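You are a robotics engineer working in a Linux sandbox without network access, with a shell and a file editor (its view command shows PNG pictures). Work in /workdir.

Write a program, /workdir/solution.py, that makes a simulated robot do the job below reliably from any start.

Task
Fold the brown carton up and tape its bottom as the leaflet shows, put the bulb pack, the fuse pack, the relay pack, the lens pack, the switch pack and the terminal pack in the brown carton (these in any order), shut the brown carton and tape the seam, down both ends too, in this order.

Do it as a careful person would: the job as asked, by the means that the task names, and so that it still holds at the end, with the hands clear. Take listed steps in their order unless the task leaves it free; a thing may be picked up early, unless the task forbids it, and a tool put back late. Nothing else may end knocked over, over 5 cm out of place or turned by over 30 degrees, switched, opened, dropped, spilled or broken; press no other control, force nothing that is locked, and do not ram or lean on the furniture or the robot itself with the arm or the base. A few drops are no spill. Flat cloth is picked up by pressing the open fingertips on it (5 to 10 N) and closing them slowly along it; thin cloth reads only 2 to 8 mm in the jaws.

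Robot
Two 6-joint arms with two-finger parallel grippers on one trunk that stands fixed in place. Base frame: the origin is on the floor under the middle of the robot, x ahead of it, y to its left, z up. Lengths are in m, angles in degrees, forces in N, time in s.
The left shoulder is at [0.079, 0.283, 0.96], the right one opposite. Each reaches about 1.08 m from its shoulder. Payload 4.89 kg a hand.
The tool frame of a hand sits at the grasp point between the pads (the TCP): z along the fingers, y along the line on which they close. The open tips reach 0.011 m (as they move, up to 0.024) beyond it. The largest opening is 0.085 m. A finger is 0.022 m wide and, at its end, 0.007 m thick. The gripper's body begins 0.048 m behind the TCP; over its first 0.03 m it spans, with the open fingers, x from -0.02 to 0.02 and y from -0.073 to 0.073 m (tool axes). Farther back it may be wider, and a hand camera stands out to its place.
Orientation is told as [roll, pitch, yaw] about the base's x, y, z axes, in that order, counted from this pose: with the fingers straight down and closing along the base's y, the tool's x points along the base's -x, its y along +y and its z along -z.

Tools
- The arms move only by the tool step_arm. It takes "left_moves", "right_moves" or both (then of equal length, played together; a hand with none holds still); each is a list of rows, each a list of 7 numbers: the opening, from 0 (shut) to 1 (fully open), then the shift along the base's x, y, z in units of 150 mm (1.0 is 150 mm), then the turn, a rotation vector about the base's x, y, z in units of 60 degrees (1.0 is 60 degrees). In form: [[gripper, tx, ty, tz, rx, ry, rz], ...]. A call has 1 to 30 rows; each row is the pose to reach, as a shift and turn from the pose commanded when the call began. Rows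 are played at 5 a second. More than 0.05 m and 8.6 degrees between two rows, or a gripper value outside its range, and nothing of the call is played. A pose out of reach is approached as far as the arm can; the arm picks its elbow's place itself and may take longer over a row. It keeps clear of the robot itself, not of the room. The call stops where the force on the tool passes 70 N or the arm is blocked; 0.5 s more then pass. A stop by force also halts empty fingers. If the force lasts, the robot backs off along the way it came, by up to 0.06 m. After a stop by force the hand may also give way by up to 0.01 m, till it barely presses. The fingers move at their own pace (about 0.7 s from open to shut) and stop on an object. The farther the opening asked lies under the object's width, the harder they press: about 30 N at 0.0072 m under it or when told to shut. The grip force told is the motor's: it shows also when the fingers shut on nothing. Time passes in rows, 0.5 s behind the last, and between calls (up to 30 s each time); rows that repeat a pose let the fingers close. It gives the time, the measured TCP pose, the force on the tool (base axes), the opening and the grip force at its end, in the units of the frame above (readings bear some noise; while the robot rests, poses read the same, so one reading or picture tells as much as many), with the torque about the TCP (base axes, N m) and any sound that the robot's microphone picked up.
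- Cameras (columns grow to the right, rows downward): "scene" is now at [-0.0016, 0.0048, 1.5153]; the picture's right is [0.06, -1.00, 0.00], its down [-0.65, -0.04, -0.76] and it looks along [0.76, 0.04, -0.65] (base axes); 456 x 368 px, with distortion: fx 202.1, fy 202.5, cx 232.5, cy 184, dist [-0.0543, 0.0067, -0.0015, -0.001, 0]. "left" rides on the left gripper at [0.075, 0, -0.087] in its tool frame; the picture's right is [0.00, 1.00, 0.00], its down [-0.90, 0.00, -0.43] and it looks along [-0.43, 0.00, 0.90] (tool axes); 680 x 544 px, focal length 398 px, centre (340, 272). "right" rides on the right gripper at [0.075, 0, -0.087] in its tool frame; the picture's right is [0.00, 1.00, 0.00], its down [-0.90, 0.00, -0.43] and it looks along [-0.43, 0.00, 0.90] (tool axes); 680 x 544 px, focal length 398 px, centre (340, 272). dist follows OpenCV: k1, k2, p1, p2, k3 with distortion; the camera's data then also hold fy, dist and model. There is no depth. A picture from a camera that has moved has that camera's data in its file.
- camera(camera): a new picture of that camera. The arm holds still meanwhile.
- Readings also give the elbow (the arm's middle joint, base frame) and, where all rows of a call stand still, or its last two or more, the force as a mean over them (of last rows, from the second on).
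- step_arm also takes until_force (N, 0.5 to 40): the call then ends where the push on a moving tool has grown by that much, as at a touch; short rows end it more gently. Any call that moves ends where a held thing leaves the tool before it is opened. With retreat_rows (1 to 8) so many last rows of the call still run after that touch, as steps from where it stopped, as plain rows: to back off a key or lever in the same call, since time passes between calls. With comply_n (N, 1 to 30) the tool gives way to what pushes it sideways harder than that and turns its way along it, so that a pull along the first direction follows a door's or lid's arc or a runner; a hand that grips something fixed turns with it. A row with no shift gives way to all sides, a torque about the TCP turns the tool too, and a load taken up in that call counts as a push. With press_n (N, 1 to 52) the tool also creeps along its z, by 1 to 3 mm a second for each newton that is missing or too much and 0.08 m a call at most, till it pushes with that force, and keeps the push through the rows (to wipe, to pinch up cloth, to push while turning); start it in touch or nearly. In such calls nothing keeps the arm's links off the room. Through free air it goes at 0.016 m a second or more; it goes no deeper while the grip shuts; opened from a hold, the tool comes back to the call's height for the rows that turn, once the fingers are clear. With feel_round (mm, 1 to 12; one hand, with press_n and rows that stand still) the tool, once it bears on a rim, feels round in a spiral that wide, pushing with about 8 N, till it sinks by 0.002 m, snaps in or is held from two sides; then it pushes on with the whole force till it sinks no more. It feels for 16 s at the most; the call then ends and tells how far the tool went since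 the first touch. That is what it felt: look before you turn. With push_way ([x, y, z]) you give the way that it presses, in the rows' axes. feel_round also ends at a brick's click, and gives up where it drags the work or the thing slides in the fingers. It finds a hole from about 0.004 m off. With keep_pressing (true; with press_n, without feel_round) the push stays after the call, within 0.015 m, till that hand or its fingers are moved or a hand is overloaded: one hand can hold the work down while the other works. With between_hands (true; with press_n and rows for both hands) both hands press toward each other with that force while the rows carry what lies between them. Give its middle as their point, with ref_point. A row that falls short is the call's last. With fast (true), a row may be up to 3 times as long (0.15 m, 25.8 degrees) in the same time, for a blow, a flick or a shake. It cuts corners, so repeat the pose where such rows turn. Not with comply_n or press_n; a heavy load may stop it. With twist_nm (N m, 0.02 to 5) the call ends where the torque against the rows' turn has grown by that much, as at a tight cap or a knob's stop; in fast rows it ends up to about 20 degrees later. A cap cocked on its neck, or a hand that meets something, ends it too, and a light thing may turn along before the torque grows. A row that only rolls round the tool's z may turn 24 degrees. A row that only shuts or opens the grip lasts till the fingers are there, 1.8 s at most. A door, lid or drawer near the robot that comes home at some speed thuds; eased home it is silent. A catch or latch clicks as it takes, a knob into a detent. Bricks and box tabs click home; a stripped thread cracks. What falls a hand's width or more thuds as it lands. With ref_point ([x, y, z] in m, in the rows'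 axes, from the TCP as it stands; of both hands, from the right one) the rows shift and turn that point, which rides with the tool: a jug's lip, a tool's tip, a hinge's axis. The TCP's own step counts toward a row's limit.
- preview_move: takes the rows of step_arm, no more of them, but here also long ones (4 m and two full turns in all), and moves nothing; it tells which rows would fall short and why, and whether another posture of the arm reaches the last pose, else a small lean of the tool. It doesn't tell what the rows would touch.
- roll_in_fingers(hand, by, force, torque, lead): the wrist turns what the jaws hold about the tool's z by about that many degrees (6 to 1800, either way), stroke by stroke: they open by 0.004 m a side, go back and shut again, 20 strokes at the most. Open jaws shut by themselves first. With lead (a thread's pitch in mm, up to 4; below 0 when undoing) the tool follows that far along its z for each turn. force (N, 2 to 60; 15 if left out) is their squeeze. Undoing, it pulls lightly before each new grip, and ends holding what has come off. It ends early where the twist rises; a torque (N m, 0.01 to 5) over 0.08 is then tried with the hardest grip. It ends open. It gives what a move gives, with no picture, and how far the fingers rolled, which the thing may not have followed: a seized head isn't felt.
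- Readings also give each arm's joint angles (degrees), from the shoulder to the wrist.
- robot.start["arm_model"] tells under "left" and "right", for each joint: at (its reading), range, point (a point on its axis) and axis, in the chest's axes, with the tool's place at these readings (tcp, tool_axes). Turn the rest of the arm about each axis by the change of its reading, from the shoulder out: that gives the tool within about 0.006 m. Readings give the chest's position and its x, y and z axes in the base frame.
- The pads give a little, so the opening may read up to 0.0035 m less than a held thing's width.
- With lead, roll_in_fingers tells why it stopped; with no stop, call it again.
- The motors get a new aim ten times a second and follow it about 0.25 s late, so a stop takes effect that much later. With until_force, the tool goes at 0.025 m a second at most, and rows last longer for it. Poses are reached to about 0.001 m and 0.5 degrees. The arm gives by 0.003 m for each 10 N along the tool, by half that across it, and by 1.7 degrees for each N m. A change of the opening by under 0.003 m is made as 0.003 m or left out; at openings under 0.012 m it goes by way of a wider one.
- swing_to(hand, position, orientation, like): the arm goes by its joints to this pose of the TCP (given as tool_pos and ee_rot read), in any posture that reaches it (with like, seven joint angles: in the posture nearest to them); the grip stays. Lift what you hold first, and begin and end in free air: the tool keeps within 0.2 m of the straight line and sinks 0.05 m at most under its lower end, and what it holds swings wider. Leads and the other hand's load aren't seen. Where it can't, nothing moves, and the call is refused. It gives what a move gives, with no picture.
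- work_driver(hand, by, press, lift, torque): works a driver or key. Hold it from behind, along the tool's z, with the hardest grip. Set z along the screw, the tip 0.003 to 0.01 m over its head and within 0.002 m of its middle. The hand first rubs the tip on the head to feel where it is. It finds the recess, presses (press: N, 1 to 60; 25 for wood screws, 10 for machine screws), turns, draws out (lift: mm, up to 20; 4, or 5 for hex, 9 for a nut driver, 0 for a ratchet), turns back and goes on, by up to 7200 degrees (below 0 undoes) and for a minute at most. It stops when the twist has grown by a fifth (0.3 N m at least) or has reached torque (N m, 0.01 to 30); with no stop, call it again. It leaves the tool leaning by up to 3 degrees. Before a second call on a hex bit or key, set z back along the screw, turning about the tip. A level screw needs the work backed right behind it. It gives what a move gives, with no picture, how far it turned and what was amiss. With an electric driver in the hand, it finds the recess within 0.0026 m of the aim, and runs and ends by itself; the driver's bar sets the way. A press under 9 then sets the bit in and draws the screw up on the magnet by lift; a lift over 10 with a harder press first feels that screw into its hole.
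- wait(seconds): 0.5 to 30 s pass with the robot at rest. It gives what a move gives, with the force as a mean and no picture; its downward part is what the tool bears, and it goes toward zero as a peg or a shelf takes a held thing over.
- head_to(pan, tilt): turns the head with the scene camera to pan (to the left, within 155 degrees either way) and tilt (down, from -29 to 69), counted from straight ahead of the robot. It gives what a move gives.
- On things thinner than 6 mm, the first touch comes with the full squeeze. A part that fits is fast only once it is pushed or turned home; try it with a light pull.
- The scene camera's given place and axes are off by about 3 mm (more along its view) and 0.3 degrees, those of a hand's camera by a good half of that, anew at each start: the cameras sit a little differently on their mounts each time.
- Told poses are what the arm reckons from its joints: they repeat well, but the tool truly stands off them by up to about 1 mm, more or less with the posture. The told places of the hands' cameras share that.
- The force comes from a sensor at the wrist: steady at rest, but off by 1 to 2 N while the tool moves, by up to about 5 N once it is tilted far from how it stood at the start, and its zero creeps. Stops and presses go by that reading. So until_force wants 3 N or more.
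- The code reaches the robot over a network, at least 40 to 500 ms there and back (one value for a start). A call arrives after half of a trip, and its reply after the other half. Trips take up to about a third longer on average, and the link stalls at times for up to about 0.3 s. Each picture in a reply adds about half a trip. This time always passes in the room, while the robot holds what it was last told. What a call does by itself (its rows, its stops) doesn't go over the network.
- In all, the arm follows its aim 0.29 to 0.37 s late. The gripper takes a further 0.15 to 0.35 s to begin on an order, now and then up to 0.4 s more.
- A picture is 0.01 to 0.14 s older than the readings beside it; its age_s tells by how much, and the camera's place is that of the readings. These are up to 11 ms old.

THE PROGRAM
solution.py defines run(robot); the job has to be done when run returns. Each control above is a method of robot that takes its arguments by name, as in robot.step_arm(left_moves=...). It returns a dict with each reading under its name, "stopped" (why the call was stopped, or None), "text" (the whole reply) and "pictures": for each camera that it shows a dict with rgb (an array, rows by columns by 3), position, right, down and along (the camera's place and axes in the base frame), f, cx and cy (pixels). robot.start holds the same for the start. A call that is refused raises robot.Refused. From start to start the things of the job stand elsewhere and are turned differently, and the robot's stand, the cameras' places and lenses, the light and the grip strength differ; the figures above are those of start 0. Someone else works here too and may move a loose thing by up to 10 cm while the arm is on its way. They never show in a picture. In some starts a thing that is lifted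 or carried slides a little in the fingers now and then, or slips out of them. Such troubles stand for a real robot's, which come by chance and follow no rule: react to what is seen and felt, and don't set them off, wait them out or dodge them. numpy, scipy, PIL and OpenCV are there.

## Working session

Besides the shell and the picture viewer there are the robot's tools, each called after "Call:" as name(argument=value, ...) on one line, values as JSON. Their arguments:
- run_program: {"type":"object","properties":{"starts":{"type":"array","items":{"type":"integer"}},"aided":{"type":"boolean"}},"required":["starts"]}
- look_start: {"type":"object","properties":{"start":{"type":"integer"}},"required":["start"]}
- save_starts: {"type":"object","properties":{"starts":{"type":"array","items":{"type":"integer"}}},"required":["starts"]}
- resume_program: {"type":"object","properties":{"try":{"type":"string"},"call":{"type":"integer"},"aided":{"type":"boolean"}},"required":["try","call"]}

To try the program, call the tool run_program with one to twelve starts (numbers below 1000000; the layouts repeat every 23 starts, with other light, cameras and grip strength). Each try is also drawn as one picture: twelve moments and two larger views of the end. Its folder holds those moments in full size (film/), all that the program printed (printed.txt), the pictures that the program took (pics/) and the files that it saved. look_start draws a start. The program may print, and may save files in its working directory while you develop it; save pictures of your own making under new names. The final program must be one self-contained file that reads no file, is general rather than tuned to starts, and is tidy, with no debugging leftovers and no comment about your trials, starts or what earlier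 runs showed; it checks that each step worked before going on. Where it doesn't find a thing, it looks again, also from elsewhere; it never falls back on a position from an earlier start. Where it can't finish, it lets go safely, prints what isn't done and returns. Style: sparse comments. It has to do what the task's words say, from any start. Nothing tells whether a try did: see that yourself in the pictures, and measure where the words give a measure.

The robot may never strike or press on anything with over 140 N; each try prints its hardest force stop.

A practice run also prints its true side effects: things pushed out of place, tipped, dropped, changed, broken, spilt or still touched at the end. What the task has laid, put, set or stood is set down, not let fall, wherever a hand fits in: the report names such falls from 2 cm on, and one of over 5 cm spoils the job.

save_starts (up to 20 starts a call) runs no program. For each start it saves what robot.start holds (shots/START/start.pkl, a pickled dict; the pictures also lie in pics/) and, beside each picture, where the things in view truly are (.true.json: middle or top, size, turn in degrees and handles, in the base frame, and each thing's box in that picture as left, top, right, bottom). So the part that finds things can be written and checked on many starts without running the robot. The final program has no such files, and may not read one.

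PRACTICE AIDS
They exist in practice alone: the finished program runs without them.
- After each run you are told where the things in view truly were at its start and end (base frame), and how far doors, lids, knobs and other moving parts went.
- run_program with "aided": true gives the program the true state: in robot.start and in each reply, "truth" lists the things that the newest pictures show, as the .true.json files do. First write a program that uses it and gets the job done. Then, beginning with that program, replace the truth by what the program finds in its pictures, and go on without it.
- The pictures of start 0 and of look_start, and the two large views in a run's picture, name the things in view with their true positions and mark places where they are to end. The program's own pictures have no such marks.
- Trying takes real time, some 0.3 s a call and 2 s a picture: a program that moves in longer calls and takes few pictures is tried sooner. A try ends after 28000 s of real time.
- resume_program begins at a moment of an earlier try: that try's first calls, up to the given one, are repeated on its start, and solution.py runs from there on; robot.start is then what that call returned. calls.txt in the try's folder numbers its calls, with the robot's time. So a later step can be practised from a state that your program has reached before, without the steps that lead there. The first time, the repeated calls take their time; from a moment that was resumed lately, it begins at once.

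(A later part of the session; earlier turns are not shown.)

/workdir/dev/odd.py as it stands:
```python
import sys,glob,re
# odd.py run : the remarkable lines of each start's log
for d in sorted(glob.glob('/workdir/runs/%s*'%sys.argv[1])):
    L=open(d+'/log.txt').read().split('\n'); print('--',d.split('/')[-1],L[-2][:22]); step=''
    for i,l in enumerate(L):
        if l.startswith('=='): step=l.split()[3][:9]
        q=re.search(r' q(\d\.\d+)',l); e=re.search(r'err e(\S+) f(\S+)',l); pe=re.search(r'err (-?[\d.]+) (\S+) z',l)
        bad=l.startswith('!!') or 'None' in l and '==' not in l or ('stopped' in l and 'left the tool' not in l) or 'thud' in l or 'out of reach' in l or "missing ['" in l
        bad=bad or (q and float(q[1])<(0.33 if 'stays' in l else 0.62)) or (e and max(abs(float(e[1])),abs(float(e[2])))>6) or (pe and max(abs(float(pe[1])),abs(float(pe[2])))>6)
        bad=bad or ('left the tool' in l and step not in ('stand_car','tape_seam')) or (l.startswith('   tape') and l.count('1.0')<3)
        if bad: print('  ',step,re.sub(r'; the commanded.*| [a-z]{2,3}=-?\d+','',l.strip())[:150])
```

Call:
run_program(starts=[43,44,45,46,47,48,49,50,51,52,53,54])

```text
start 43: the program ran to its end; ended at 1524 s after 608 calls; force stops 0; side effects: none; picture: runs/063_start43/film.png
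truly, at the start (base frame, m): brown carton middle [0.77, -0.234, 0.722], turned -87.0 degrees; bulb pack middle [0.82, -0.03, 0.742], turned 35.0 degrees; brown carton inside top [0.727, -0.236, 0.798], turned -87.0 degrees; fuse pack middle [0.893, 0.017, 0.742], turned 30.0 degrees; relay pack middle [0.777, 0.038, 0.742], turned 34.0 degrees; lens pack middle [0.85, 0.084, 0.742], turned 37.0 degrees; switch pack middle [0.734, 0.105, 0.742], turned 31.0 degrees; terminal pack middle [0.806, 0.151, 0.742], turned 33.0 degrees; brown carton back bottom flap middle [0.691, -0.388, 0.731], turned to 0.0 degrees (shut 90.0, open 0.0); brown carton front bottom flap middle [0.683, -0.238, 0.722], turned to 0.0 degrees (shut 90.0, open 0.0); brown carton left bottom flap middle [0.686, -0.208, 0.728], turned to 0.0 degrees (shut 90.0, open 0.0); brown carton back wall middle [0.777, -0.384, 0.731], turned to 178.0 degrees (shut 90.0, open 0.0); brown carton left wall middle [0.768, -0.204, 0.728], turned to 2.0 degrees (shut 90.0, open 0.0); brown carton back top flap middle [0.863, -0.379, 0.731], turned to 0.0 degrees (shut 90.0, open 0.0); green packing tray middle [0.813, 0.061, 0.726], turned 33.0 degrees; red tape gun middle [0.787, -0.571, 0.749], turned 17.0 degrees
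truly, at the end (base frame, m): brown carton middle [0.742, -0.098, 0.77], turned -47.0 degrees
truly, parts that move: brown carton back bottom flap turns from 90 (shut) to 0 (open) degrees: 0 at the start, -18.2 to 90.3 on the way, 90 at the end; brown carton front bottom flap turns from 90 (shut) to 0 (open) degrees: 0 at the start, 0 to 90.3 on the way, 90 at the end; brown carton left bottom flap turns from 90 (shut) to 0 (open) degrees: 0 at the start, 0 to 92.7 on the way, 89.7 at the end; brown carton back wall turns from 90 (shut) to 0 (open) degrees: 178 at the start, 45 to 178 on the way, 91.9 at the end; brown carton left wall turns from 90 (shut) to 0 (open) degrees: 2 at the start, 2 to 135 on the way, 88.1 at the end; brown carton back top flap turns from 90 (shut) to 0 (open) degrees: 0 at the start, -40 to 90.3 on the way, 90.2 at the end; brown carton front top flap turns from 90 (shut) to 0 (open) degrees: 0 at the start, -46.9 to 90.3 on the way, 90.2 at the end; brown carton left top flap turns from 90 (shut) to 0 (open) degrees: 0 at the start, -0.1 to 91.9 on the way, 89.9 at the end
!! #99 Slipped('a thing has slipped out of the right hand') ['seal:1796', 'fetch_gun:1669', 'move:869', 'do:865', 'play:848', 'check_loads:1649', 'check_loads:862']
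!! #192 Slipped('a thing has slipped out of the right hand') ['seal:1797', 'tape_seam:1783', 'put_gun_back:1678', 'move:869', 'do:865', 'play:848', 'check_loads:1649', 'check_loads:862']
!! #495 Slipped('a thing has slipped out of the right hand') ['seal:1796', 'fetch_gun:1669', 'move:869', 'do:865', 'play:848', 'check_loads:1649', 'check_loads:862']
OK

start 44: the program ran to its end; ended at 1755 s after 619 calls; force stops 0; side effects: none; picture: runs/063_start44/film.png
truly, at the start (base frame, m): bulb pack middle [0.919, 0.175, 0.742], turned 169.0 degrees; brown carton inside top [0.866, -0.169, 0.798], turned -111.0 degrees; fuse pack middle [0.836, 0.195, 0.742], turned 164.0 degrees; relay pack middle [0.901, 0.097, 0.742], turned 168.0 degrees; lens pack middle [0.817, 0.117, 0.742], turned 171.0 degrees; switch pack middle [0.883, 0.02, 0.742], turned 165.0 degrees; terminal pack middle [0.799, 0.039, 0.742], turned 167.0 degrees; brown carton back bottom flap middle [0.771, -0.294, 0.731], turned to 0.0 degrees (shut 90.0, open 0.0); brown carton back wall middle [0.852, -0.324, 0.731], turned to 178.0 degrees (shut 90.0, open 0.0); brown carton front bottom flap middle [0.825, -0.154, 0.722], turned to 0.0 degrees (shut 90.0, open 0.0); brown carton left bottom flap middle [0.839, -0.127, 0.728], turned to 0.0 degrees (shut 90.0, open 0.0); brown carton back top flap middle [0.932, -0.355, 0.731], turned to 0.0 degrees (shut 90.0, open 0.0); brown carton left wall middle [0.916, -0.156, 0.728], turned to 2.0 degrees (shut 90.0, open 0.0); brown carton front top flap middle [0.986, -0.216, 0.722], turned to 0.0 degrees (shut 90.0, open 0.0); brown carton left top flap middle [0.993, -0.186, 0.728], turned to 0.0 degrees (shut 90.0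, open 0.0)
truly, at the end (base frame, m): brown carton middle [0.891, -0.132, 0.77], turned -49.0 degrees
truly, parts that move: brown carton back bottom flap turns from 90 (shut) to 0 (open) degrees: 0 at the start, -17.8 to 90.3 on the way, 89.9 at the end; brown carton back wall turns from 90 (shut) to 0 (open) degrees: 178 at the start, 45 to 178 on the way, 91.7 at the end; brown carton front bottom flap turns from 90 (shut) to 0 (open) degrees: 0 at the start, -0.3 to 90.3 on the way, 90 at the end; brown carton left bottom flap turns from 90 (shut) to 0 (open) degrees: 0 at the start, 0 to 90 on the way, 89.7 at the end; brown carton back top flap turns from 90 (shut) to 0 (open) degrees: 0 at the start, -41.4 to 90.3 on the way, 90.2 at the end; brown carton left wall turns from 90 (shut) to 0 (open) degrees: 2 at the start, 2 to 135 on the way, 88.3 at the end; brown carton front top flap turns from 90 (shut) to 0 (open) degrees: 0 at the start, -32.7 to 90.1 on the way, 90.1 at the end; brown carton left top flap turns from 90 (shut) to 0 (open) degrees: 0 at the start, 0 to 91.5 on the way, 89.9 at the end
!! #18 Failed('there is no room for the arms') ['fold_up:2104', 'stand_carton:1504', 'prepare:1434', 'choose:778']
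OK

start 45: the program ran to its end; ended at 1264 s after 488 calls; force stops 0; side effects: none; picture: runs/063_start45/film.png
truly, at the start (base frame, m): brown carton middle [0.755, -0.165, 0.722], turned -90.0 degrees; bulb pack middle [0.66, 0.157, 0.742], turned -86.0 degrees; brown carton inside top [0.713, -0.165, 0.798], turned -90.0 degrees; fuse pack middle [0.664, 0.071, 0.742], turned -91.0 degrees; relay pack middle [0.74, 0.161, 0.742], turned -87.0 degrees; lens pack middle [0.744, 0.075, 0.742], turned -84.0 degrees; switch pack middle [0.82, 0.164, 0.742], turned -90.0 degrees; terminal pack middle [0.824, 0.078, 0.742], turned -88.0 degrees; green packing tray middle [0.742, 0.118, 0.726], turned -88.0 degrees; brown carton back bottom flap middle [0.669, -0.315, 0.731], turned to 0.0 degrees (shut 90.0, open 0.0); brown carton front bottom flap middle [0.669, -0.165, 0.722], turned to 0.0 degrees (shut 90.0, open 0.0); brown carton left bottom flap middle [0.673, -0.135, 0.728], turned to 0.0 degrees (shut 90.0, open 0.0); brown carton back wall middle [0.755, -0.315, 0.731], turned to 178.0 degrees (shut 90.0, open 0.0); brown carton left wall middle [0.755, -0.135, 0.728], turned to 2.0 degrees (shut 90.0, open 0.0); brown carton back top flap middle [0.842, -0.315, 0.731], turned to 0.0 degrees (shut 90.0, open 0.0); brown carton front top flap middle [0.842, -0.165, 0.722], turned to 0.0 degrees (shut 90.0, open 0.0)
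truly, at the end (base frame, m): brown carton middle [0.745, -0.107, 0.77], turned -49.0 degrees
truly, parts that move: brown carton back bottom flap turns from 90 (shut) to 0 (open) degrees: 0 at the start, -17.7 to 90.3 on the way, 90 at the end; brown carton front bottom flap turns from 90 (shut) to 0 (open) degrees: 0 at the start, 0 to 90.3 on the way, 90 at the end; brown carton left bottom flap turns from 90 (shut) to 0 (open) degrees: 0 at the start, -0.1 to 92.8 on the way, 89.7 at the end; brown carton back wall turns from 90 (shut) to 0 (open) degrees: 178 at the start, 45 to 178 on the way, 90.9 at the end; brown carton left wall turns from 90 (shut) to 0 (open) degrees: 2 at the start, 2 to 135 on the way, 89.1 at the end; brown carton back top flap turns from 90 (shut) to 0 (open) degrees: 0 at the start, -39.6 to 90.3 on the way, 90.2 at the end; brown carton front top flap turns from 90 (shut) to 0 (open) degrees: 0 at the start, -35.3 to 90.1 on the way, 90.1 at the end; brown carton left top flap turns from 90 (shut) to 0 (open) degrees: 0 at the start, -0.2 to 92 on the way, 89.9 at the end
OK

start 46: the program ran to its end; ended at 1447 s after 573 calls; force stops 0; side effects: none; picture: runs/063_start46/film.png
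truly, at the start (base frame, m): brown carton middle [0.843, -0.094, 0.722], turned -97.0 degrees; bulb pack middle [0.807, 0.234, 0.742], turned -99.0 degrees; brown carton inside top [0.802, -0.089, 0.798], turned -97.0 degrees; fuse pack middle [0.79, 0.15, 0.742], turned -104.0 degrees; relay pack middle [0.885, 0.219, 0.742], turned -100.0 degrees; lens pack middle [0.869, 0.135, 0.742], turned -97.0 degrees; switch pack middle [0.964, 0.204, 0.742], turned -103.0 degrees; terminal pack middle [0.947, 0.12, 0.742], turned -101.0 degrees; brown carton back bottom flap middle [0.74, -0.232, 0.731], turned to 0.0 degrees (shut 90.0, open 0.0); brown carton front bottom flap middle [0.758, -0.083, 0.722], turned to 0.0 degrees (shut 90.0, open 0.0); brown carton left bottom flap middle [0.765, -0.054, 0.728], turned to 0.0 degrees (shut 90.0, open 0.0); brown carton back wall middle [0.826, -0.242, 0.731], turned to 178.0 degrees (shut 90.0, open 0.0); brown carton left wall middle [0.847, -0.064, 0.728], turned to 2.0 degrees (shut 90.0, open 0.0); green packing tray middle [0.877, 0.177, 0.726], turned -101.0 degrees; brown carton back top flap middle [0.911, -0.253, 0.731], turned to 0.0 degrees (shut 90.0, open 0.0); brown carton front top flap middle [0.929, -0.104, 0.722], turned to 0.0 degrees (shut 90.0, open 0.0)
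truly, at the end (base frame, m): brown carton middle [0.841, -0.077, 0.77], turned -47.0 degrees
truly, parts that move: brown carton back bottom flap turns from 90 (shut) to 0 (open) degrees: 0 at the start, -18.2 to 90.3 on the way, 90 at the end; brown carton front bottom flap turns from 90 (shut) to 0 (open) degrees: 0 at the start, 0 to 90.3 on the way, 90 at the end; brown carton left bottom flap turns from 90 (shut) to 0 (open) degrees: 0 at the start, 0 to 93.8 on the way, 89.7 at the end; brown carton back wall turns from 90 (shut) to 0 (open) degrees: 178 at the start, 45 to 178 on the way, 91.3 at the end; brown carton left wall turns from 90 (shut) to 0 (open) degrees: 2 at the start, 2 to 135 on the way, 88.7 at the end; brown carton back top flap turns from 90 (shut) to 0 (open) degrees: 0 at the start, -39.4 to 90.3 on the way, 90.2 at the end; brown carton front top flap turns from 90 (shut) to 0 (open) degrees: 0 at the start, -34.1 to 90 on the way, 90 at the end; brown carton left top flap turns from 90 (shut) to 0 (open) degrees: 0 at the start, -1.5 to 92.9 on the way, 89.9 at the end
OK

start 47: the program ran to its end; ended at 688 s after 287 calls; force stops 0; side effects: post carton back bottom is still touched; post carton front bottom is still touched; post gun is still touched; picture: runs/063_start47/film.png
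truly, at the start (base frame, m): brown carton middle [0.765, -0.181, 0.722], turned -111.0 degrees; bulb pack middle [0.681, 0.128, 0.742], turned -82.0 degrees; brown carton inside top [0.726, -0.166, 0.798], turned -111.0 degrees; fuse pack middle [0.691, 0.042, 0.742], turned -87.0 degrees; relay pack middle [0.761, 0.136, 0.742], turned -83.0 degrees; lens pack middle [0.77, 0.051, 0.742], turned -80.0 degrees; switch pack middle [0.84, 0.145, 0.742], turned -86.0 degrees; terminal pack middle [0.85, 0.06, 0.742], turned -84.0 degrees; brown carton back bottom flap middle [0.632, -0.291, 0.731], turned to 0.0 degrees (shut 90.0, open 0.0); brown carton front bottom flap middle [0.685, -0.151, 0.722], turned to 0.0 degrees (shut 90.0, open 0.0); brown carton left bottom flap middle [0.699, -0.124, 0.728], turned to 0.0 degrees (shut 90.0, open 0.0); brown carton back wall middle [0.712, -0.321, 0.731], turned to 178.0 degrees (shut 90.0, open 0.0); brown carton left wall middle [0.776, -0.153, 0.728], turned to 2.0 degrees (shut 90.0, open 0.0); brown carton back top flap middle [0.793, -0.352, 0.731], turned to 0.0 degrees (shut 90.0, open 0.0); brown carton left top flap middle [0.853, -0.182, 0.728], turned to 0.0 degrees (shut 90.0, open 0.0); brown carton front top flap middle [0.846, -0.212, 0.722], turned to 0.0 degrees (shut 90.0, open 0.0)
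truly, at the end (base frame, m): brown carton middle [0.596, -0.194, 0.844], turned -46.0 degrees; bulb pack middle [0.681, 0.128, 0.742], turned -82.0 degrees; brown carton inside top [0.651, -0.14, 0.886], turned -46.0 degrees; brown carton left bottom flap middle [0.604, -0.094, 0.888], turned to 90.0 degrees (shut 90.0, open 0.0); brown carton front bottom flap middle [0.624, -0.167, 0.892], turned to 90.3 degrees (shut 90.0, open 0.0); brown carton back bottom flap middle [0.683, -0.117, 0.892], turned to 90.3 degrees (shut 90.0, open 0.0); red tape gun middle [0.912, -0.502, 0.791], turned 24.0 degrees; brown carton left wall middle [0.579, -0.065, 0.844], turned to 87.7 degrees (shut 90.0, open 0.0); brown carton back wall middle [0.71, -0.09, 0.844], turned to 92.3 degrees (shut 90.0, open 0.0); brown carton right bottom flap middle [0.702, -0.19, 0.888], turned to 90.0 degrees (shut 90.0, open 0.0); brown carton left top flap middle [0.579, -0.066, 0.761], turned to 1.0 degrees (shut 90.0, open 0.0); brown carton right wall middle [0.728, -0.218, 0.844], turned to 87.7 degrees (shut 90.0, open 0.0); brown carton front top flap middle [0.597, -0.192, 0.758], turned to 2.3 degrees (shut 90.0, open 0.0); teal bike shorts middle [0.951, -0.811, 0.753], its own corners (two of the hem, then the upper outer ends) [[0.903, -0.801, 0.721], [0.909, -0.919, 0.721], [1.018, -0.933, 0.724], [1.044, -0.784, 0.723]], the middle of its top edge [0.972, -0.888, 0.721], 19% lying open; green packing tray middle [0.766, 0.094, 0.726], turned -84.0 degrees; carton leaflet middle [1.187, -0.255, 0.853], turned -103.0 degrees
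truly, parts that move: brown carton back bottom flap turns from 90 (shut) to 0 (open) degrees: 0 at the start, -19.3 to 90.3 on the way, 90.3 at the end; brown carton front bottom flap turns from 90 (shut) to 0 (open) degrees: 0 at the start, 0 to 90.3 on the way, 90.3 at the end; brown carton left bottom flap turns from 90 (shut) to 0 (open) degrees: 0 at the start, 0 to 93.5 on the way, 90 at the end; brown carton back wall turns from 90 (shut) to 0 (open) degrees: 178 at the start, 45 to 178 on the way, 92.3 at the end; brown carton left wall turns from 90 (shut) to 0 (open) degrees: 2 at the start, 2 to 135 on the way, 87.7 at the end; brown carton back top flap turns from 90 (shut) to 0 (open) degrees: 0 at the start, 0 to 3.6 on the way, 1.4 at the end; brown carton left top flap turns from 90 (shut) to 0 (open) degrees: 0 at the start, -0.1 to 1 on the way, 1 at the end; brown carton front top flap turns from 90 (shut) to 0 (open) degrees: 0 at the start, 0 to 6.2 on the way, 2.3 at the end
!! #147 Failed('the carton is not felt where it should be') ['seal:1797', 'tape_seam:1769', 'bear:2290', 'bear:1738']
!! #196 Failed('there is no room for the arms') ['seal:1796', 'fetch_gun:1669', 'low_way:1661', 'choose:778']
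!! #241 Failed('there is no room for the arms') ['seal:1796', 'fetch_gun:1669', 'low_way:1661', 'choose:778']
!! #287 Failed('there is no room for the arms') ['seal:1796', 'fetch_gun:1669', 'low_way:1661', 'choose:778']
!! #287 Failed('tape its bottom') []
FAILED #287 Failed('tape its bottom') ['work:2324']

start 48: the program ran to its end; ended at 1415 s after 516 calls; force stops 0; side effects: none; picture: runs/063_start48/film.png
truly, at the start (base frame, m): brown carton middle [0.855, -0.265, 0.722], turned -90.0 degrees; bulb pack middle [0.942, -0.03, 0.742], turned 93.0 degrees; brown carton inside top [0.813, -0.265, 0.798], turned -90.0 degrees; fuse pack middle [0.942, 0.056, 0.742], turned 88.0 degrees; relay pack middle [0.862, -0.031, 0.742], turned 92.0 degrees; lens pack middle [0.862, 0.055, 0.742], turned 95.0 degrees; switch pack middle [0.782, -0.032, 0.742], turned 89.0 degrees; terminal pack middle [0.782, 0.054, 0.742], turned 91.0 degrees; brown carton back bottom flap middle [0.769, -0.415, 0.731], turned to 0.0 degrees (shut 90.0, open 0.0); brown carton right bottom flap middle [0.773, -0.445, 0.724], turned to -0.0 degrees (shut 90.0, open 0.0); brown carton front bottom flap middle [0.769, -0.265, 0.722], turned to 0.0 degrees (shut 90.0, open 0.0); brown carton left bottom flap middle [0.773, -0.235, 0.728], turned to 0.0 degrees (shut 90.0, open 0.0); brown carton back wall middle [0.855, -0.415, 0.731], turned to 178.0 degrees (shut 90.0, open 0.0); brown carton left wall middle [0.855, -0.235, 0.728], turned to 2.0 degrees (shut 90.0, open 0.0); brown carton back top flap middle [0.942, -0.415, 0.731], turned to 0.0 degrees (shut 90.0, open 0.0); green packing tray middle [0.862, 0.012, 0.726], turned 91.0 degrees
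truly, at the end (base frame, m): brown carton middle [0.838, -0.205, 0.77], turned -48.0 degrees
truly, parts that move: brown carton back bottom flap turns from 90 (shut) to 0 (open) degrees: 0 at the start, -17.9 to 90.3 on the way, 90 at the end; brown carton right bottom flap turns from 90 (shut) to 0 (open) degrees: -0 at the start, -0.4 to 90 on the way, 89.7 at the end; brown carton front bottom flap turns from 90 (shut) to 0 (open) degrees: 0 at the start, -0.6 to 90.3 on the way, 90 at the end; brown carton left bottom flap turns from 90 (shut) to 0 (open) degrees: 0 at the start, -0.1 to 90 on the way, 89.7 at the end; brown carton back wall turns from 90 (shut) to 0 (open) degrees: 178 at the start, 45 to 178 on the way, 91.4 at the end; brown carton left wall turns from 90 (shut) to 0 (open) degrees: 2 at the start, 2 to 135 on the way, 88.6 at the end; brown carton back top flap turns from 90 (shut) to 0 (open) degrees: 0 at the start, -40.3 to 90.3 on the way, 90.2 at the end; brown carton front top flap turns from 90 (shut) to 0 (open) degrees: 0 at the start, -35.2 to 90.1 on the way, 90.1 at the end
OK

start 49: the program ran to its end; ended at 1539 s after 547 calls; force stops 0; side effects: none; picture: runs/063_start49/film.png
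truly, at the start (base frame, m): bulb pack middle [0.721, 0.151, 0.742], turned -83.0 degrees; brown carton inside top [0.761, -0.135, 0.798], turned -113.0 degrees; fuse pack middle [0.728, 0.066, 0.742], turned -88.0 degrees; relay pack middle [0.801, 0.158, 0.742], turned -84.0 degrees; lens pack middle [0.807, 0.072, 0.742], turned -81.0 degrees; switch pack middle [0.88, 0.164, 0.742], turned -87.0 degrees; terminal pack middle [0.887, 0.078, 0.742], turned -85.0 degrees; brown carton back bottom flap middle [0.661, -0.256, 0.731], turned to 0.0 degrees (shut 90.0, open 0.0); brown carton back wall middle [0.74, -0.29, 0.731], turned to 178.0 degrees (shut 90.0, open 0.0); brown carton back top flap middle [0.82, -0.324, 0.731], turned to 0.0 degrees (shut 90.0, open 0.0); green packing tray middle [0.804, 0.115, 0.726], turned -85.0 degrees; brown carton front bottom flap middle [0.72, -0.118, 0.722], turned to 0.0 degrees (shut 90.0, open 0.0); brown carton left bottom flap middle [0.735, -0.092, 0.728], turned to 0.0 degrees (shut 90.0, open 0.0); brown carton left wall middle [0.811, -0.124, 0.728], turned to 2.0 degrees (shut 90.0, open 0.0); red tape gun middle [0.794, -0.526, 0.749], turned -13.0 degrees; brown carton front top flap middle [0.879, -0.186, 0.722], turned to 0.0 degrees (shut 90.0, open 0.0)
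truly, at the end (base frame, m): brown carton middle [0.743, -0.114, 0.77], turned -48.0 degrees
truly, parts that move: brown carton back bottom flap turns from 90 (shut) to 0 (open) degrees: 0 at the start, -13.9 to 90.3 on the way, 90 at the end; brown carton back wall turns from 90 (shut) to 0 (open) degrees: 178 at the start, 45 to 178 on the way, 91.1 at the end; brown carton back top flap turns from 90 (shut) to 0 (open) degrees: 0 at the start, -40 to 90.3 on the way, 90.2 at the end; brown carton front bottom flap turns from 90 (shut) to 0 (open) degrees: 0 at the start, -0.1 to 90.3 on the way, 90 at the end; brown carton left bottom flap turns from 90 (shut) to 0 (open) degrees: 0 at the start, 0 to 90 on the way, 89.7 at the end; brown carton left wall turns from 90 (shut) to 0 (open) degrees: 2 at the start, 2 to 135 on the way, 88.9 at the end; brown carton front top flap turns from 90 (shut) to 0 (open) degrees: 0 at the start, -33.4 to 90.1 on the way, 90.1 at the end; brown carton left top flap turns from 90 (shut) to 0 (open) degrees: 0 at the start, -0.6 to 91.8 on the way, 89.9 at the end
!! #366 Slipped('a thing has slipped out of the left hand') ['pack_up:2057', 'move_pack:2029', 'lower_pack:2013', 'arrive:1372', 'travel:1360', 'move:869', 'do:865', 'play:848', 'check_loads:1649', 'check_loads:862']
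OK

start 50: the program ran to its end; ended at 1534 s after 557 calls; force stops 0; side effects: none; picture: runs/063_start50/film.png
truly, at the start (base frame, m): brown carton middle [0.852, -0.139, 0.722], turned -105.0 degrees; bulb pack middle [0.764, 0.164, 0.742], turned -82.0 degrees; brown carton inside top [0.811, -0.128, 0.798], turned -105.0 degrees; fuse pack middle [0.772, 0.079, 0.742], turned -87.0 degrees; relay pack middle [0.844, 0.172, 0.742], turned -83.0 degrees; lens pack middle [0.852, 0.086, 0.742], turned -80.0 degrees; switch pack middle [0.923, 0.18, 0.742], turned -86.0 degrees; terminal pack middle [0.931, 0.094, 0.742], turned -84.0 degrees; brown carton back bottom flap middle [0.73, -0.262, 0.731], turned to 0.0 degrees (shut 90.0, open 0.0); brown carton right bottom flap middle [0.726, -0.292, 0.724], turned to -0.0 degrees (shut 90.0, open 0.0); brown carton front bottom flap middle [0.768, -0.117, 0.722], turned to 0.0 degrees (shut 90.0, open 0.0); brown carton left bottom flap middle [0.78, -0.089, 0.728], turned to 0.0 degrees (shut 90.0, open 0.0); brown carton back wall middle [0.814, -0.284, 0.731], turned to 178.0 degrees (shut 90.0, open 0.0); brown carton left wall middle [0.859, -0.11, 0.728], turned to 2.0 degrees (shut 90.0, open 0.0); green packing tray middle [0.848, 0.129, 0.726], turned -84.0 degrees; brown carton back top flap middle [0.897, -0.306, 0.731], turned to 0.0 degrees (shut 90.0, open 0.0)
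truly, at the end (base frame, m): brown carton middle [0.841, -0.1, 0.77], turned -48.0 degrees
truly, parts that move: brown carton back bottom flap turns from 90 (shut) to 0 (open) degrees: 0 at the start, -20.1 to 90.3 on the way, 90 at the end; brown carton right bottom flap turns from 90 (shut) to 0 (open) degrees: -0 at the start, -0.4 to 93.5 on the way, 89.7 at the end; brown carton front bottom flap turns from 90 (shut) to 0 (open) degrees: 0 at the start, -0.1 to 90.3 on the way, 90 at the end; brown carton left bottom flap turns from 90 (shut) to 0 (open) degrees: 0 at the start, 0 to 92.4 on the way, 89.7 at the end; brown carton back wall turns from 90 (shut) to 0 (open) degrees: 178 at the start, 45 to 178 on the way, 91.1 at the end; brown carton left wall turns from 90 (shut) to 0 (open) degrees: 2 at the start, 2 to 135 on the way, 88.9 at the end; brown carton back top flap turns from 90 (shut) to 0 (open) degrees: 0 at the start, -40.1 to 90.3 on the way, 90.2 at the end; brown carton front top flap turns from 90 (shut) to 0 (open) degrees: 0 at the start, -34.1 to 90 on the way, 90 at the end
!! #262 Slipped('a thing has slipped out of the right hand') ['pack_up:2057', 'move_pack:2029', 'lower_pack:2013', 'arrive:1372', 'travel:1360', 'move:869', 'do:865', 'play:848', 'check_loads:1649', 'check_loads:862']
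OK

start 51: the program ran to its end; ended at 1187 s after 472 calls; force stops 0; side effects: none; picture: runs/063_start51/film.png
truly, at the start (base frame, m): brown carton middle [0.771, -0.18, 0.722], turned -92.0 degrees; bulb pack middle [0.814, 0.171, 0.742], turned 167.0 degrees; brown carton inside top [0.729, -0.179, 0.798], turned -92.0 degrees; fuse pack middle [0.731, 0.194, 0.742], turned 162.0 degrees; relay pack middle [0.793, 0.094, 0.742], turned 166.0 degrees; lens pack middle [0.71, 0.117, 0.742], turned 169.0 degrees; switch pack middle [0.772, 0.017, 0.742], turned 163.0 degrees; terminal pack middle [0.689, 0.039, 0.742], turned 165.0 degrees; brown carton back bottom flap middle [0.679, -0.327, 0.731], turned to 0.0 degrees (shut 90.0, open 0.0); brown carton front bottom flap middle [0.685, -0.177, 0.722], turned to 0.0 degrees (shut 90.0, open 0.0); brown carton left bottom flap middle [0.69, -0.147, 0.728], turned to 0.0 degrees (shut 90.0, open 0.0); brown carton back wall middle [0.765, -0.33, 0.731], turned to 178.0 degrees (shut 90.0, open 0.0); brown carton left wall middle [0.772, -0.15, 0.728], turned to 2.0 degrees (shut 90.0, open 0.0); green packing tray middle [0.751, 0.105, 0.726], turned 165.0 degrees; brown carton back top flap middle [0.851, -0.333, 0.731], turned to 0.0 degrees (shut 90.0, open 0.0); brown carton left top flap middle [0.854, -0.153, 0.728], turned to 0.0 degrees (shut 90.0, open 0.0)
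truly, at the end (base frame, m): brown carton middle [0.739, -0.142, 0.77], turned -49.0 degrees
truly, parts that move: brown carton back bottom flap turns from 90 (shut) to 0 (open) degrees: 0 at the start, -16.9 to 90.3 on the way, 90 at the end; brown carton front bottom flap turns from 90 (shut) to 0 (open) degrees: 0 at the start, -0.4 to 90.3 on the way, 90 at the end; brown carton left bottom flap turns from 90 (shut) to 0 (open) degrees: 0 at the start, 0 to 91.4 on the way, 89.7 at the end; brown carton back wall turns from 90 (shut) to 0 (open) degrees: 178 at the start, 45 to 178 on the way, 91.5 at the end; brown carton left wall turns from 90 (shut) to 0 (open) degrees: 2 at the start, 2 to 135 on the way, 88.5 at the end; brown carton back top flap turns from 90 (shut) to 0 (open) degrees: 0 at the start, -39.6 to 90.3 on the way, 90.2 at the end; brown carton left top flap turns from 90 (shut) to 0 (open) degrees: 0 at the start, -0.3 to 92.2 on the way, 89.9 at the end; brown carton front top flap turns from 90 (shut) to 0 (open) degrees: 0 at the start, -35.7 to 90 on the way, 90 at the end
OK

start 52: the program ran to its end; ended at 2672 s after 971 calls; force stops 0; side effects: none; picture: runs/063_start52/film.png
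truly, at the start (base frame, m): brown carton middle [0.851, -0.298, 0.722], turned -97.0 degrees; bulb pack middle [0.969, 0.008, 0.742], turned 119.0 degrees; brown carton inside top [0.809, -0.294, 0.798], turned -97.0 degrees; fuse pack middle [0.931, 0.085, 0.742], turned 114.0 degrees; relay pack middle [0.898, -0.028, 0.742], turned 118.0 degrees; lens pack middle [0.859, 0.049, 0.742], turned 121.0 degrees; switch pack middle [0.827, -0.064, 0.742], turned 115.0 degrees; terminal pack middle [0.788, 0.013, 0.742], turned 117.0 degrees; brown carton back bottom flap middle [0.748, -0.437, 0.731], turned to 0.0 degrees (shut 90.0, open 0.0); brown carton front bottom flap middle [0.765, -0.288, 0.722], turned to 0.0 degrees (shut 90.0, open 0.0); brown carton left bottom flap middle [0.773, -0.259, 0.728], turned to 0.0 degrees (shut 90.0, open 0.0); brown carton back wall middle [0.834, -0.447, 0.731], turned to 178.0 degrees (shut 90.0, open 0.0); brown carton left wall middle [0.854, -0.269, 0.728], turned to 2.0 degrees (shut 90.0, open 0.0); brown carton back top flap middle [0.919, -0.457, 0.731], turned to 0.0 degrees (shut 90.0, open 0.0); brown carton front top flap middle [0.937, -0.308, 0.722], turned to 0.0 degrees (shut 90.0, open 0.0); brown carton left top flap middle [0.936, -0.278, 0.728], turned to 0.0 degrees (shut 90.0, open 0.0)
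truly, at the end (base frame, m): brown carton middle [0.834, -0.219, 0.77], turned -41.0 degrees; brown carton back top flap middle [0.76, -0.308, 0.818], turned to 90.2 degrees (shut 90.0, open 0.0)
truly, parts that move: brown carton back bottom flap turns from 90 (shut) to 0 (open) degrees: 0 at the start, -18.6 to 90.3 on the way, 89.9 at the end; brown carton front bottom flap turns from 90 (shut) to 0 (open) degrees: 0 at the start, -0.9 to 90.3 on the way, 90 at the end; brown carton left bottom flap turns from 90 (shut) to 0 (open) degrees: 0 at the start, 0 to 90 on the way, 89.7 at the end; brown carton back wall turns from 90 (shut) to 0 (open) degrees: 178 at the start, 45 to 178 on the way, 91.3 at the end; brown carton left wall turns from 90 (shut) to 0 (open) degrees: 2 at the start, 2 to 135 on the way, 88.7 at the end; brown carton back top flap turns from 90 (shut) to 0 (open) degrees: 0 at the start, -38.8 to 90.3 on the way, 90.2 at the end; brown carton front top flap turns from 90 (shut) to 0 (open) degrees: 0 at the start, -34 to 90 on the way, 90 at the end; brown carton left top flap turns from 90 (shut) to 0 (open) degrees: 0 at the start, -0.3 to 91.7 on the way, 89.9 at the end
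OK

start 53: the program ran to its end; ended at 1312 s after 495 calls; force stops 0; side effects: none; picture: runs/063_start53/film.png
truly, at the start (base frame, m): brown carton middle [0.85, -0.121, 0.722], turned -97.0 degrees; bulb pack middle [0.876, 0.273, 0.742], turned 172.0 degrees; brown carton inside top [0.808, -0.116, 0.798], turned -97.0 degrees; fuse pack middle [0.791, 0.288, 0.742], turned 167.0 degrees; relay pack middle [0.862, 0.194, 0.742], turned 171.0 degrees; lens pack middle [0.777, 0.209, 0.742], turned 174.0 degrees; switch pack middle [0.848, 0.116, 0.742], turned 168.0 degrees; terminal pack middle [0.763, 0.13, 0.742], turned 170.0 degrees; brown carton back bottom flap middle [0.745, -0.259, 0.731], turned to 0.0 degrees (shut 90.0, open 0.0); brown carton front bottom flap middle [0.764, -0.11, 0.722], turned to 0.0 degrees (shut 90.0, open 0.0); brown carton left bottom flap middle [0.772, -0.081, 0.728], turned to 0.0 degrees (shut 90.0, open 0.0); brown carton back wall middle [0.831, -0.27, 0.731], turned to 178.0 degrees (shut 90.0, open 0.0); brown carton left wall middle [0.854, -0.091, 0.728], turned to 2.0 degrees (shut 90.0, open 0.0); brown carton back top flap middle [0.917, -0.281, 0.731], turned to 0.0 degrees (shut 90.0, open 0.0); brown carton front top flap middle [0.935, -0.132, 0.722], turned to 0.0 degrees (shut 90.0, open 0.0); brown carton left top flap middle [0.935, -0.102, 0.728], turned to 0.0 degrees (shut 90.0, open 0.0)
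truly, at the end (base frame, m): brown carton middle [0.84, -0.082, 0.77], turned -49.0 degrees
truly, parts that move: brown carton back bottom flap turns from 90 (shut) to 0 (open) degrees: 0 at the start, -12.4 to 90.3 on the way, 90 at the end; brown carton front bottom flap turns from 90 (shut) to 0 (open) degrees: 0 at the start, -0.5 to 90.3 on the way, 90 at the end; brown carton left bottom flap turns from 90 (shut) to 0 (open) degrees: 0 at the start, -0.5 to 90 on the way, 89.7 at the end; brown carton back wall turns from 90 (shut) to 0 (open) degrees: 178 at the start, 45 to 178 on the way, 91.7 at the end; brown carton left wall turns from 90 (shut) to 0 (open) degrees: 2 at the start, 2 to 135 on the way, 88.3 at the end; brown carton back top flap turns from 90 (shut) to 0 (open) degrees: 0 at the start, -39.9 to 90.3 on the way, 90.2 at the end; brown carton front top flap turns from 90 (shut) to 0 (open) degrees: 0 at the start, -36.9 to 90 on the way, 90 at the end; brown carton left top flap turns from 90 (shut) to 0 (open) degrees: 0 at the start, -0.5 to 90.8 on the way, 89.9 at the end
OK

start 54: the program ran to its end; ended at 818 s after 289 calls; force stops 0; side effects: none; picture: runs/063_start54/film.png
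truly, at the start (base frame, m): brown carton middle [0.812, -0.126, 0.722], turned -96.0 degrees; bulb pack middle [0.717, 0.058, 0.742], turned 9.0 degrees; brown carton inside top [0.77, -0.121, 0.798], turned -96.0 degrees; fuse pack middle [0.802, 0.069, 0.742], turned 4.0 degrees; relay pack middle [0.707, 0.138, 0.742], turned 8.0 degrees; lens pack middle [0.793, 0.148, 0.742], turned 11.0 degrees; switch pack middle [0.698, 0.217, 0.742], turned 5.0 degrees; terminal pack middle [0.783, 0.227, 0.742], turned 7.0 degrees; green packing tray middle [0.75, 0.143, 0.726], turned 7.0 degrees; brown carton back bottom flap middle [0.71, -0.266, 0.731], turned to 0.0 degrees (shut 90.0, open 0.0); brown carton front bottom flap middle [0.726, -0.117, 0.722], turned to 0.0 degrees (shut 90.0, open 0.0); brown carton left bottom flap middle [0.733, -0.087, 0.728], turned to 0.0 degrees (shut 90.0, open 0.0); brown carton back wall middle [0.796, -0.275, 0.731], turned to 178.0 degrees (shut 90.0, open 0.0); brown carton left wall middle [0.815, -0.096, 0.728], turned to 2.0 degrees (shut 90.0, open 0.0); brown carton back top flap middle [0.882, -0.284, 0.731], turned to 0.0 degrees (shut 90.0, open 0.0); brown carton left top flap middle [0.897, -0.104, 0.728], turned to 0.0 degrees (shut 90.0, open 0.0)
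truly, at the end (base frame, m): brown carton middle [0.793, -0.124, 0.77], turned -50.0 degrees; bulb pack middle [0.734, 0.084, 0.742], turned 9.0 degrees; brown carton inside top [0.735, -0.173, 0.728], turned -50.0 degrees; fuse pack middle [0.802, 0.069, 0.742], turned 4.0 degrees; relay pack middle [0.707, 0.138, 0.742], turned 8.0 degrees; lens pack middle [0.793, 0.148, 0.742], turned 11.0 degrees; switch pack middle [0.698, 0.217, 0.742], turned 5.0 degrees; terminal pack middle [0.783, 0.227, 0.742], turned 7.0 degrees; green packing tray middle [0.75, 0.143, 0.726], turned 7.0 degrees; brown carton front top flap middle [0.81, -0.11, 0.85], turned to -33.6 degrees (shut 90.0, open 0.0); brown carton left top flap middle [0.667, -0.093, 0.852], turned to -0.0 degrees (shut 90.0, open 0.0); brown carton left wall middle [0.667, -0.093, 0.77], turned to 88.4 degrees (shut 90.0, open 0.0); brown carton left bottom flap middle [0.692, -0.122, 0.725], turned to 89.8 degrees (shut 90.0, open 0.0); brown carton front bottom flap middle [0.764, -0.148, 0.722], turned to 90.1 degrees (shut 90.0, open 0.0); brown carton back top flap middle [0.661, -0.24, 0.849], turned to -35.9 degrees (shut 90.0, open 0.0); brown carton back bottom flap middle [0.708, -0.201, 0.722], turned to 90.1 degrees (shut 90.0, open 0.0)
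truly, parts that move: brown carton back bottom flap turns from 90 (shut) to 0 (open) degrees: 0 at the start, -19.1 to 90.3 on the way, 90.1 at the end; brown carton front bottom flap turns from 90 (shut) to 0 (open) degrees: 0 at the start, 0 to 90.3 on the way, 90.1 at the end; brown carton left bottom flap turns from 90 (shut) to 0 (open) degrees: 0 at the start, 0 to 92.7 on the way, 89.8 at the end; brown carton back wall turns from 90 (shut) to 0 (open) degrees: 178 at the start, 45 to 178 on the way, 91.6 at the end; brown carton left wall turns from 90 (shut) to 0 (open) degrees: 2 at the start, 2 to 135 on the way, 88.4 at the end; brown carton back top flap turns from 90 (shut) to 0 (open) degrees: 0 at the start, -39.6 to 3.3 on the way, -35.9 at the end; brown carton left top flap turns from 90 (shut) to 0 (open) degrees: 0 at the start, 0 to 0 on the way, -0 at the end; brown carton front top flap turns from 90 (shut) to 0 (open) degrees: 0 at the start, -33.7 to 5.2 on the way, -33.6 at the end
!! #256 Failed('no hand can take the bulb pack to the carton') ['pack_up:2057', 'move_pack:2025', 'next_move:2313', 'next_move:1976']
!! #267 Failed('no hand can take the bulb pack to the carton') ['pack_up:2057', 'move_pack:2025', 'next_move:2313', 'next_move:1976']
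!! #278 Failed('no hand can take the bulb pack to the carton') ['pack_up:2057', 'move_pack:2025', 'next_move:2313', 'next_move:1976']
!! #289 Failed('no hand can take the bulb pack to the carton') ['pack_up:2057', 'move_pack:2025', 'next_move:2313', 'next_move:1976']
!! #289 Failed('put the packs in') []
FAILED #289 Failed('put the packs in') ['work:2324']
```

```bash
cd /workdir && python3 dev/odd.py 063 | cut -c1-135 | awk '/^--/{n=0} n++<7'; grep -n -A14 "tape_seam inv" runs/063_start47/log.txt | cut -c1-120 | head -22; grep -E "see |hold|gun \(" runs/063_start47/log.txt | cut -c1-100 | sed -n 4,14p
```

```text
-- 063_start43 == #608 t1524 end upr(
   take_gun #99 stopped in row 8 (right hand): the held thing left the tool
   take_gun !! #99 Slipped('a thing has slipped out of the right hand') ['seal:1796', 'fetch_gun:1669', 'move:869', 'do:865', 'play:848
   tape_seam !! #192 Slipped('a thing has slipped out of the right hand') ['seal:1797', 'tape_seam:1783', 'put_gun_back:1678', 'move:86
   tip_carto #241 stopped in row 5 (right hand): the held thing left the tool
   tip_carto #243 stopped in row 3 (right hand): the held thing left the tool
   tip_carto #245 stopped in row 3 (right hand): the held thing left the tool
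-- 063_start44 == #619 t1755 end upr(
   stand_car #18 see fla(0.8644 -0.2577 -94.7 c90 n0 f0 r0 l0) q0.52
   stand_car !! #18 Failed('there is no room for the arms') ['fold_up:2104', 'stand_carton:1504', 'prepare:1434', 'choose:778']
   tip_carto #211 see inv(0.7781 -0.1642 -33.9 c90 n90 f90 r90 l90) q0.29
   tip_carto #239 see sid(0.8480 -0.1793 -88.1 c90 n0 f0 r0 l0) q0.54
   move_pack #278 stopped in row 4 (right hand): the force on the tool changed by as much as was asked
   move_pack #283 terminal None
-- 063_start45 == #488 t1264 end upr(
   tip_carto #179 see inv(0.6616 -0.1236 -35.1 c90 n90 f90 r90 l90) q0.27
   tip_carto #208 see sid(0.6984 -0.1378 -87.6 c90 n0 f0 r0 l0) q0.57
   move_pack clasp 0.0377 0.0 None
   move_pack #275 bulb None
   move_pack missing ['bulb']
-- 063_start46 == #573 t1447 end upr(
   tip_carto #193 see inv(0.7547 -0.1177 -51.5 c90 n90 f90 r90 l90) q0.30
   tip_carto #223 see sid(0.7947 -0.1384 -87.4 c90 n0 f0 r0 l0) q0.55
   move_pack #260 stopped in row 4 (right hand): the force on the tool changed by as much as was asked
   move_pack #265 fuse None
   move_pack missing ['fuse']
   move_pack #277 stopped in row 4 (left hand): the force on the tool changed by as much as was asked
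-- 063_start47 == #287 t688 end inv(0
   tape_seam #117 heard: thud
   tape_seam !! #147 Failed('the carton is not felt where it should be') ['seal:1797', 'tape_seam:1769', 'bear:2290', 'bear:1738']
   let_go #149 stopped in row 3 (left hand): the held thing left the tool
   take_gun !! #196 Failed('there is no room for the arms') ['seal:1796', 'fetch_gun:1669', 'low_way:1661', 'choose:778']
   let_go #198 stopped in row 3 (left hand): the held thing left the tool
   take_gun !! #241 Failed('there is no room for the arms') ['seal:1796', 'fetch_gun:1669', 'low_way:1661', 'choose:778']
-- 063_start48 == #516 t1414 end upr(
   tip_carto #188 see inv(0.7303 -0.2167 -32.1 c90 n90 f90 r90 l90) q0.27
   tip_carto #217 see sid(0.7984 -0.2379 -83.5 c90 n0 f0 r0 l0) q0.39
-- 063_start49 == #547 t1539 end upr(
   tip_carto #179 see inv(0.6668 -0.1224 -42.1 c90 n90 f90 r90 l90) q0.26
   tip_carto #205 stopped in row 3 (left hand): the held thing left the tool
   tip_carto #212 see sid(0.6994 -0.1396 -88.0 c90 n0 f0 r0 l0) q0.54
   move_pack clasp 0.0381 0.0 None
   move_pack #299 lens None
   move_pack missing ['lens']
-- 063_start50 == #557 t1533 end upr(
   tip_carto #190 see inv(0.7527 -0.1256 -37.5 c90 n90 f90 r90 l90) q0.28
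   tip_carto #219 see sid(0.7977 -0.1416 -87.7 c90 n0 f0 r0 l0) q0.57
   move_pack #262 stopped in row 5 (right hand): the held thing left the tool
   move_pack !! #262 Slipped('a thing has slipped out of the right hand') ['pack_up:2057', 'move_pack:2029', 'lower_pack:2013', 'arrive
   let_go #271 see upr(0.7797 -0.1581 -50.3 c90 n55 f75 r-36 l-25) q0.58
   move_pack clasp 0.0381 0.1 None
-- 063_start51 == #472 t1187 end upr(
   fold_long #69 stopped in row 3 (right hand): the held thing left the tool
   tip_carto #183 see inv(0.6541 -0.1556 -36.1 c90 n90 f90 r90 l90) q0.27
   tip_carto #209 stopped in row 3 (right hand): the held thing left the tool
   tip_carto #216 see sid(0.6971 -0.1804 -87.5 c90 n0 f0 r0 l0) q0.57
-- 063_start52 == #971 t2672 end upr(
   tip_carto #195 see inv(0.7388 -0.2610 -41.8 c90 n90 f90 r90 l90) q0.29
   tip_carto #219 stopped in row 3 (right hand): the held thing left the tool
   tip_carto #226 see sid(0.8006 -0.2811 -89.9 c90 n0 f0 r0 l0) q0.40
   move_pack #437 stopped in row 10 (right hand): the force on the tool changed by as much as was asked
   move_pack #471 stopped in row 10 (right hand): the force on the tool changed by as much as was asked
   move_pack #505 stopped in row 10 (right hand): the force on the tool changed by as much as was asked
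-- 063_start53 == #495 t1311 end upr(
   tip_carto #177 stopped in row 3 (left hand): the held thing left the tool
   tip_carto #184 see inv(0.7497 -0.1270 -40.7 c90 n90 f90 r90 l90) q0.28
   tip_carto #209 stopped in row 3 (left hand): the held thing left the tool
   tip_carto #217 see sid(0.7979 -0.1421 -87.3 c90 n0 f0 r0 l0) q0.57
-- 063_start54 == #289 t818 end upr(0
   tip_carto #178 see inv(0.7100 -0.1229 -40.6 c90 n90 f90 r90 l90) q0.32
   tip_carto #209 see sid(0.7507 -0.1391 -88.1 c90 n0 f0 r0 l0) q0.53
   move_pack #246 stopped in row 4 (right hand): the force on the tool changed by as much as was asked
   move_pack #251 bulb None
   move_pack missing ['bulb']
   move_pack !! #256 Failed('no hand can take the bulb pack to the carton') ['pack_up:2057', 'move_pack:2025', 'next_move:2313', 'next_
21:== #114 t298 tape_seam inv(0.6882 -0.1696 -47.5 c90 n90 f90 r90 l90) 07:57
22-      #116 e135 z-55 Fe-1.0 f-2.2 z-3.3 w0.0220
23-   #117 heard: thud
24-      #118 e124 z-53 Fe4.5 f-2.5 z6.0 w0.0230
25-      #120 e123 z-53 Fe4.6 f-2.2 z5.0 w0.0230
26-      #122 e121 z-53 Fe4.8 f-2.6 z6.5 w0.0230
27-      #124 e120 z-52 Fe4.9 f-2.7 z6.5 w0.0230
28-      #126 e118 z-52 Fe4.9 f-2.9 z6.5 w0.0238
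29-      #128 e118 z-52 Fe5.0 f-3.1 z8.0 w0.0238
30-   bear 0.0042 6.1
31-      #131 e99 z8 Fe3.2 f-2.1 z-4.1 w0.0227
32-      #133 e99 z8 Fe3.0 f-2.3 z-4.0 w0.0227
33-      #135 e99 z5 Fe2.6 f-2.1 z-3.4 w0.0227
34-      #137 e99 z0 Fe2.4 f-2.1 z-3.1 w0.0230
35-      #139 e99 z-4 Fe3.0 f-2.1 z-3.4 w0.0230
   #72 see inv(0.6822 -0.1755 -47.3 c90 n62 f65 r0 l0) q0.76  
   #96 see inv(0.6882 -0.1696 -47.5 c90 n90 f90 r90 l90) q0.87  
   #100 gun (0.7332 -0.6045 26.7) 1
   #114 hold 0.1962 45.9
   #163 see inv(0.6669 -0.1526 -44.9 c90 n90 f90 r52 l52) q0.90  
   #163 see inv(0.6667 -0.1522 -44.1 c90 n90 f90 r90 l90) q0.79  
   #180 see inv(0.6700 -0.1542 -47.0 c90 n90 f90 r90 l90) q0.88  
   #187 gun (0.8322 -0.5567 25.7) 1
   #211 see inv(0.6562 -0.1471 -46.8 c90 n90 f90 r52 l52) q0.84  
   #211 see inv(0.6551 -0.1463 -46.0 c90 n90 f90 r90 l90) q0.72  
   #228 see inv(0.6597 -0.1471 -49.2 c90 n90 f90 r90 l90) q0.89  
```

```bash
cd /workdir && grep -E "^==|\('(right|left)'" runs/063_start52/log.txt | cut -c1-80 | sed -n 14,70p | awk '{printf "%s | ", $0; if (NR%2==0) printf "\n"}' | sed 's/upr([^|]*|/|/g'
```

```text
== #258 t625 move_pack |     switch ('right', (1, 6), 0, 0) (0.7588 -0.2209 46.5) 20 | 
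== #277 t682 move_pack |     terminal ('right', (1, 6), 0, 1) (0.7134 -0.2688 46.5) 20 | 
== #296 t734 move_pack |     relay ('left', (1, 15), 1, 0) (0.7230 -0.0778 0.0) 0 | 
== #313 t778 move_pack |     relay ('right', (1, 6), 0, 0) (0.8488 -0.3062 46.5) 20 | 
== #332 t832 move_pack |     lens ('left', (1, 0), 0, 0) (0.7230 -0.0778 0.0) 0 | 
== #349 t876 move_pack |     lens ('right', (1, 6), 0, 1) (0.8033 -0.3541 46.5) 20 | 
== #369 t934 move_pack |     bulb ('left', (1, 30), 1, 0) (0.7230 -0.0778 0.0) 0 | 
== #386 t982 move_pack |     bulb ('right', (1, 6), 0, 0) (0.8038 -0.2636 46.5) 0 | 
== #405 t1035 move_pack |     fuse ('left', (1, 15), 1, 0) (0.7230 -0.0778 0.0) 0 | 
== #421 t1078 move_pack |     fuse ('right', (1, 6), 0, 1) (0.7584 -0.3115 46.5) 0 | 
== #457 t1190 move_pack |     fuse ('right', (1, 6), 0, 1) (0.7584 -0.3115 46.5) 0 | 
== #491 t1293 move_pack |     fuse ('right', (1, 6), 0, 1) (0.7584 -0.3115 46.5) 0 | 
== #525 t1394 move_pack |     fuse ('right', (1, 6), 0, 1) (0.7590 -0.3110 46.6) 0 | 
== #559 t1496 move_pack |     fuse ('right', (1, 6), 0, 1) (0.7590 -0.3110 46.6) 0 | 
== #593 t1599 move_pack |     fuse ('right', (1, 6), 0, 1) (0.7590 -0.3110 46.6) 0 | 
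== #627 t1701 move_pack |     fuse ('right', (1, 6), 0, 1) (0.7590 -0.3110 46.6) 0 | 
== #661 t1803 move_pack |     fuse ('right', (1, 6), 0, 1) (0.7590 -0.3110 46.6) 0 | 
== #695 t1905 move_pack |     fuse ('right', (1, 6), 0, 1) (0.7589 -0.3115 46.7) 0 | 
== #729 t2006 move_pack |     fuse ('right', (1, 6), 0, 1) (0.7589 -0.3115 46.7) 0 | 
== #761 t2104 move_pack |     fuse ('right', (1, 6), 0, 1) (0.7589 -0.3115 46.7) 0 | 
== #795 t2206 move_pack |     fuse ('right', (1, 6), 0, 1) (0.7589 -0.3115 46.7) 0 | 
== #829 t2308 move_pack |     fuse ('right', (1, 6), 0, 1) (0.7589 -0.3115 46.7) 0 | 
== #860 t2393 restore_gun | == #860 t2393 fold_short_flaps | 
== #873 t2434 fold_long_flaps | == #899 t2497 take_gun | 
== #916 t2538 tape_seam | == #957 t2632 put_gun_down | 
== #967 t2654 restore_gun | == #971 t2672 end | 
```

```bash
cd /workdir && sed -n '/== #421/,/== #457/p;/== #829/,/== #860/p' runs/063_start52/log.txt | cut -c1-140; ls runs/063_start52/view_4[2-5]* runs/063_start52/view_8[2-6]*
```

```text
== #421 t1078 move_pack upr(0.7811 -0.2875 -43.5 c90 n0 f0 r-36 l-33) 08:19
    fuse ('right', (1, 6), 0, 1) (0.7584 -0.3115 46.5) 0
   #427 fuse stays 
   clasp 0.0416 8.4 True
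   #437 stopped in row 10 (right hand): the force on the tool changed by as much as was asked; the commanded pose now lies on the row's line
   #451 see upr(0.7811 -0.2875 -43.5 c90 n0 f0 r-36 l-33) q0.88  
== #457 t1190 move_pack upr(0.7811 -0.2875 -43.5 c90 n0 f0 r-36 l-33) 08:22
== #829 t2308 move_pack upr(0.7815 -0.2875 -43.3 c90 n0 f0 r-36 l-33) 08:46
    fuse ('right', (1, 6), 0, 1) (0.7589 -0.3115 46.7) 0
   #833 fuse stays 
   #837 stopped in row 3 (right hand): the held thing left the tool; the commanded pose is now the measured one
   clasp 0.0416 8.6 True
   #848 fuse stays 
   #854 see upr(0.7815 -0.2875 -43.3 c90 n0 f0 r-36 l-33) q0.88  
== #860 t2393 restore_gun upr(0.7815 -0.2875 -43.3 c90 n0 f0 r-36 l-33) 08:47
runs/063_start52/view_421.pkl
runs/063_start52/view_427.pkl
runs/063_start52/view_450.pkl
runs/063_start52/view_451.pkl
runs/063_start52/view_457.pkl
runs/063_start52/view_822.pkl
runs/063_start52/view_823.pkl
runs/063_start52/view_829.pkl
runs/063_start52/view_833.pkl
runs/063_start52/view_848.pkl
runs/063_start52/view_853.pkl
runs/063_start52/view_854.pkl
runs/063_start52/view_860.pkl
runs/063_start52/view_865.pkl
runs/063_start52/view_866.pkl
```

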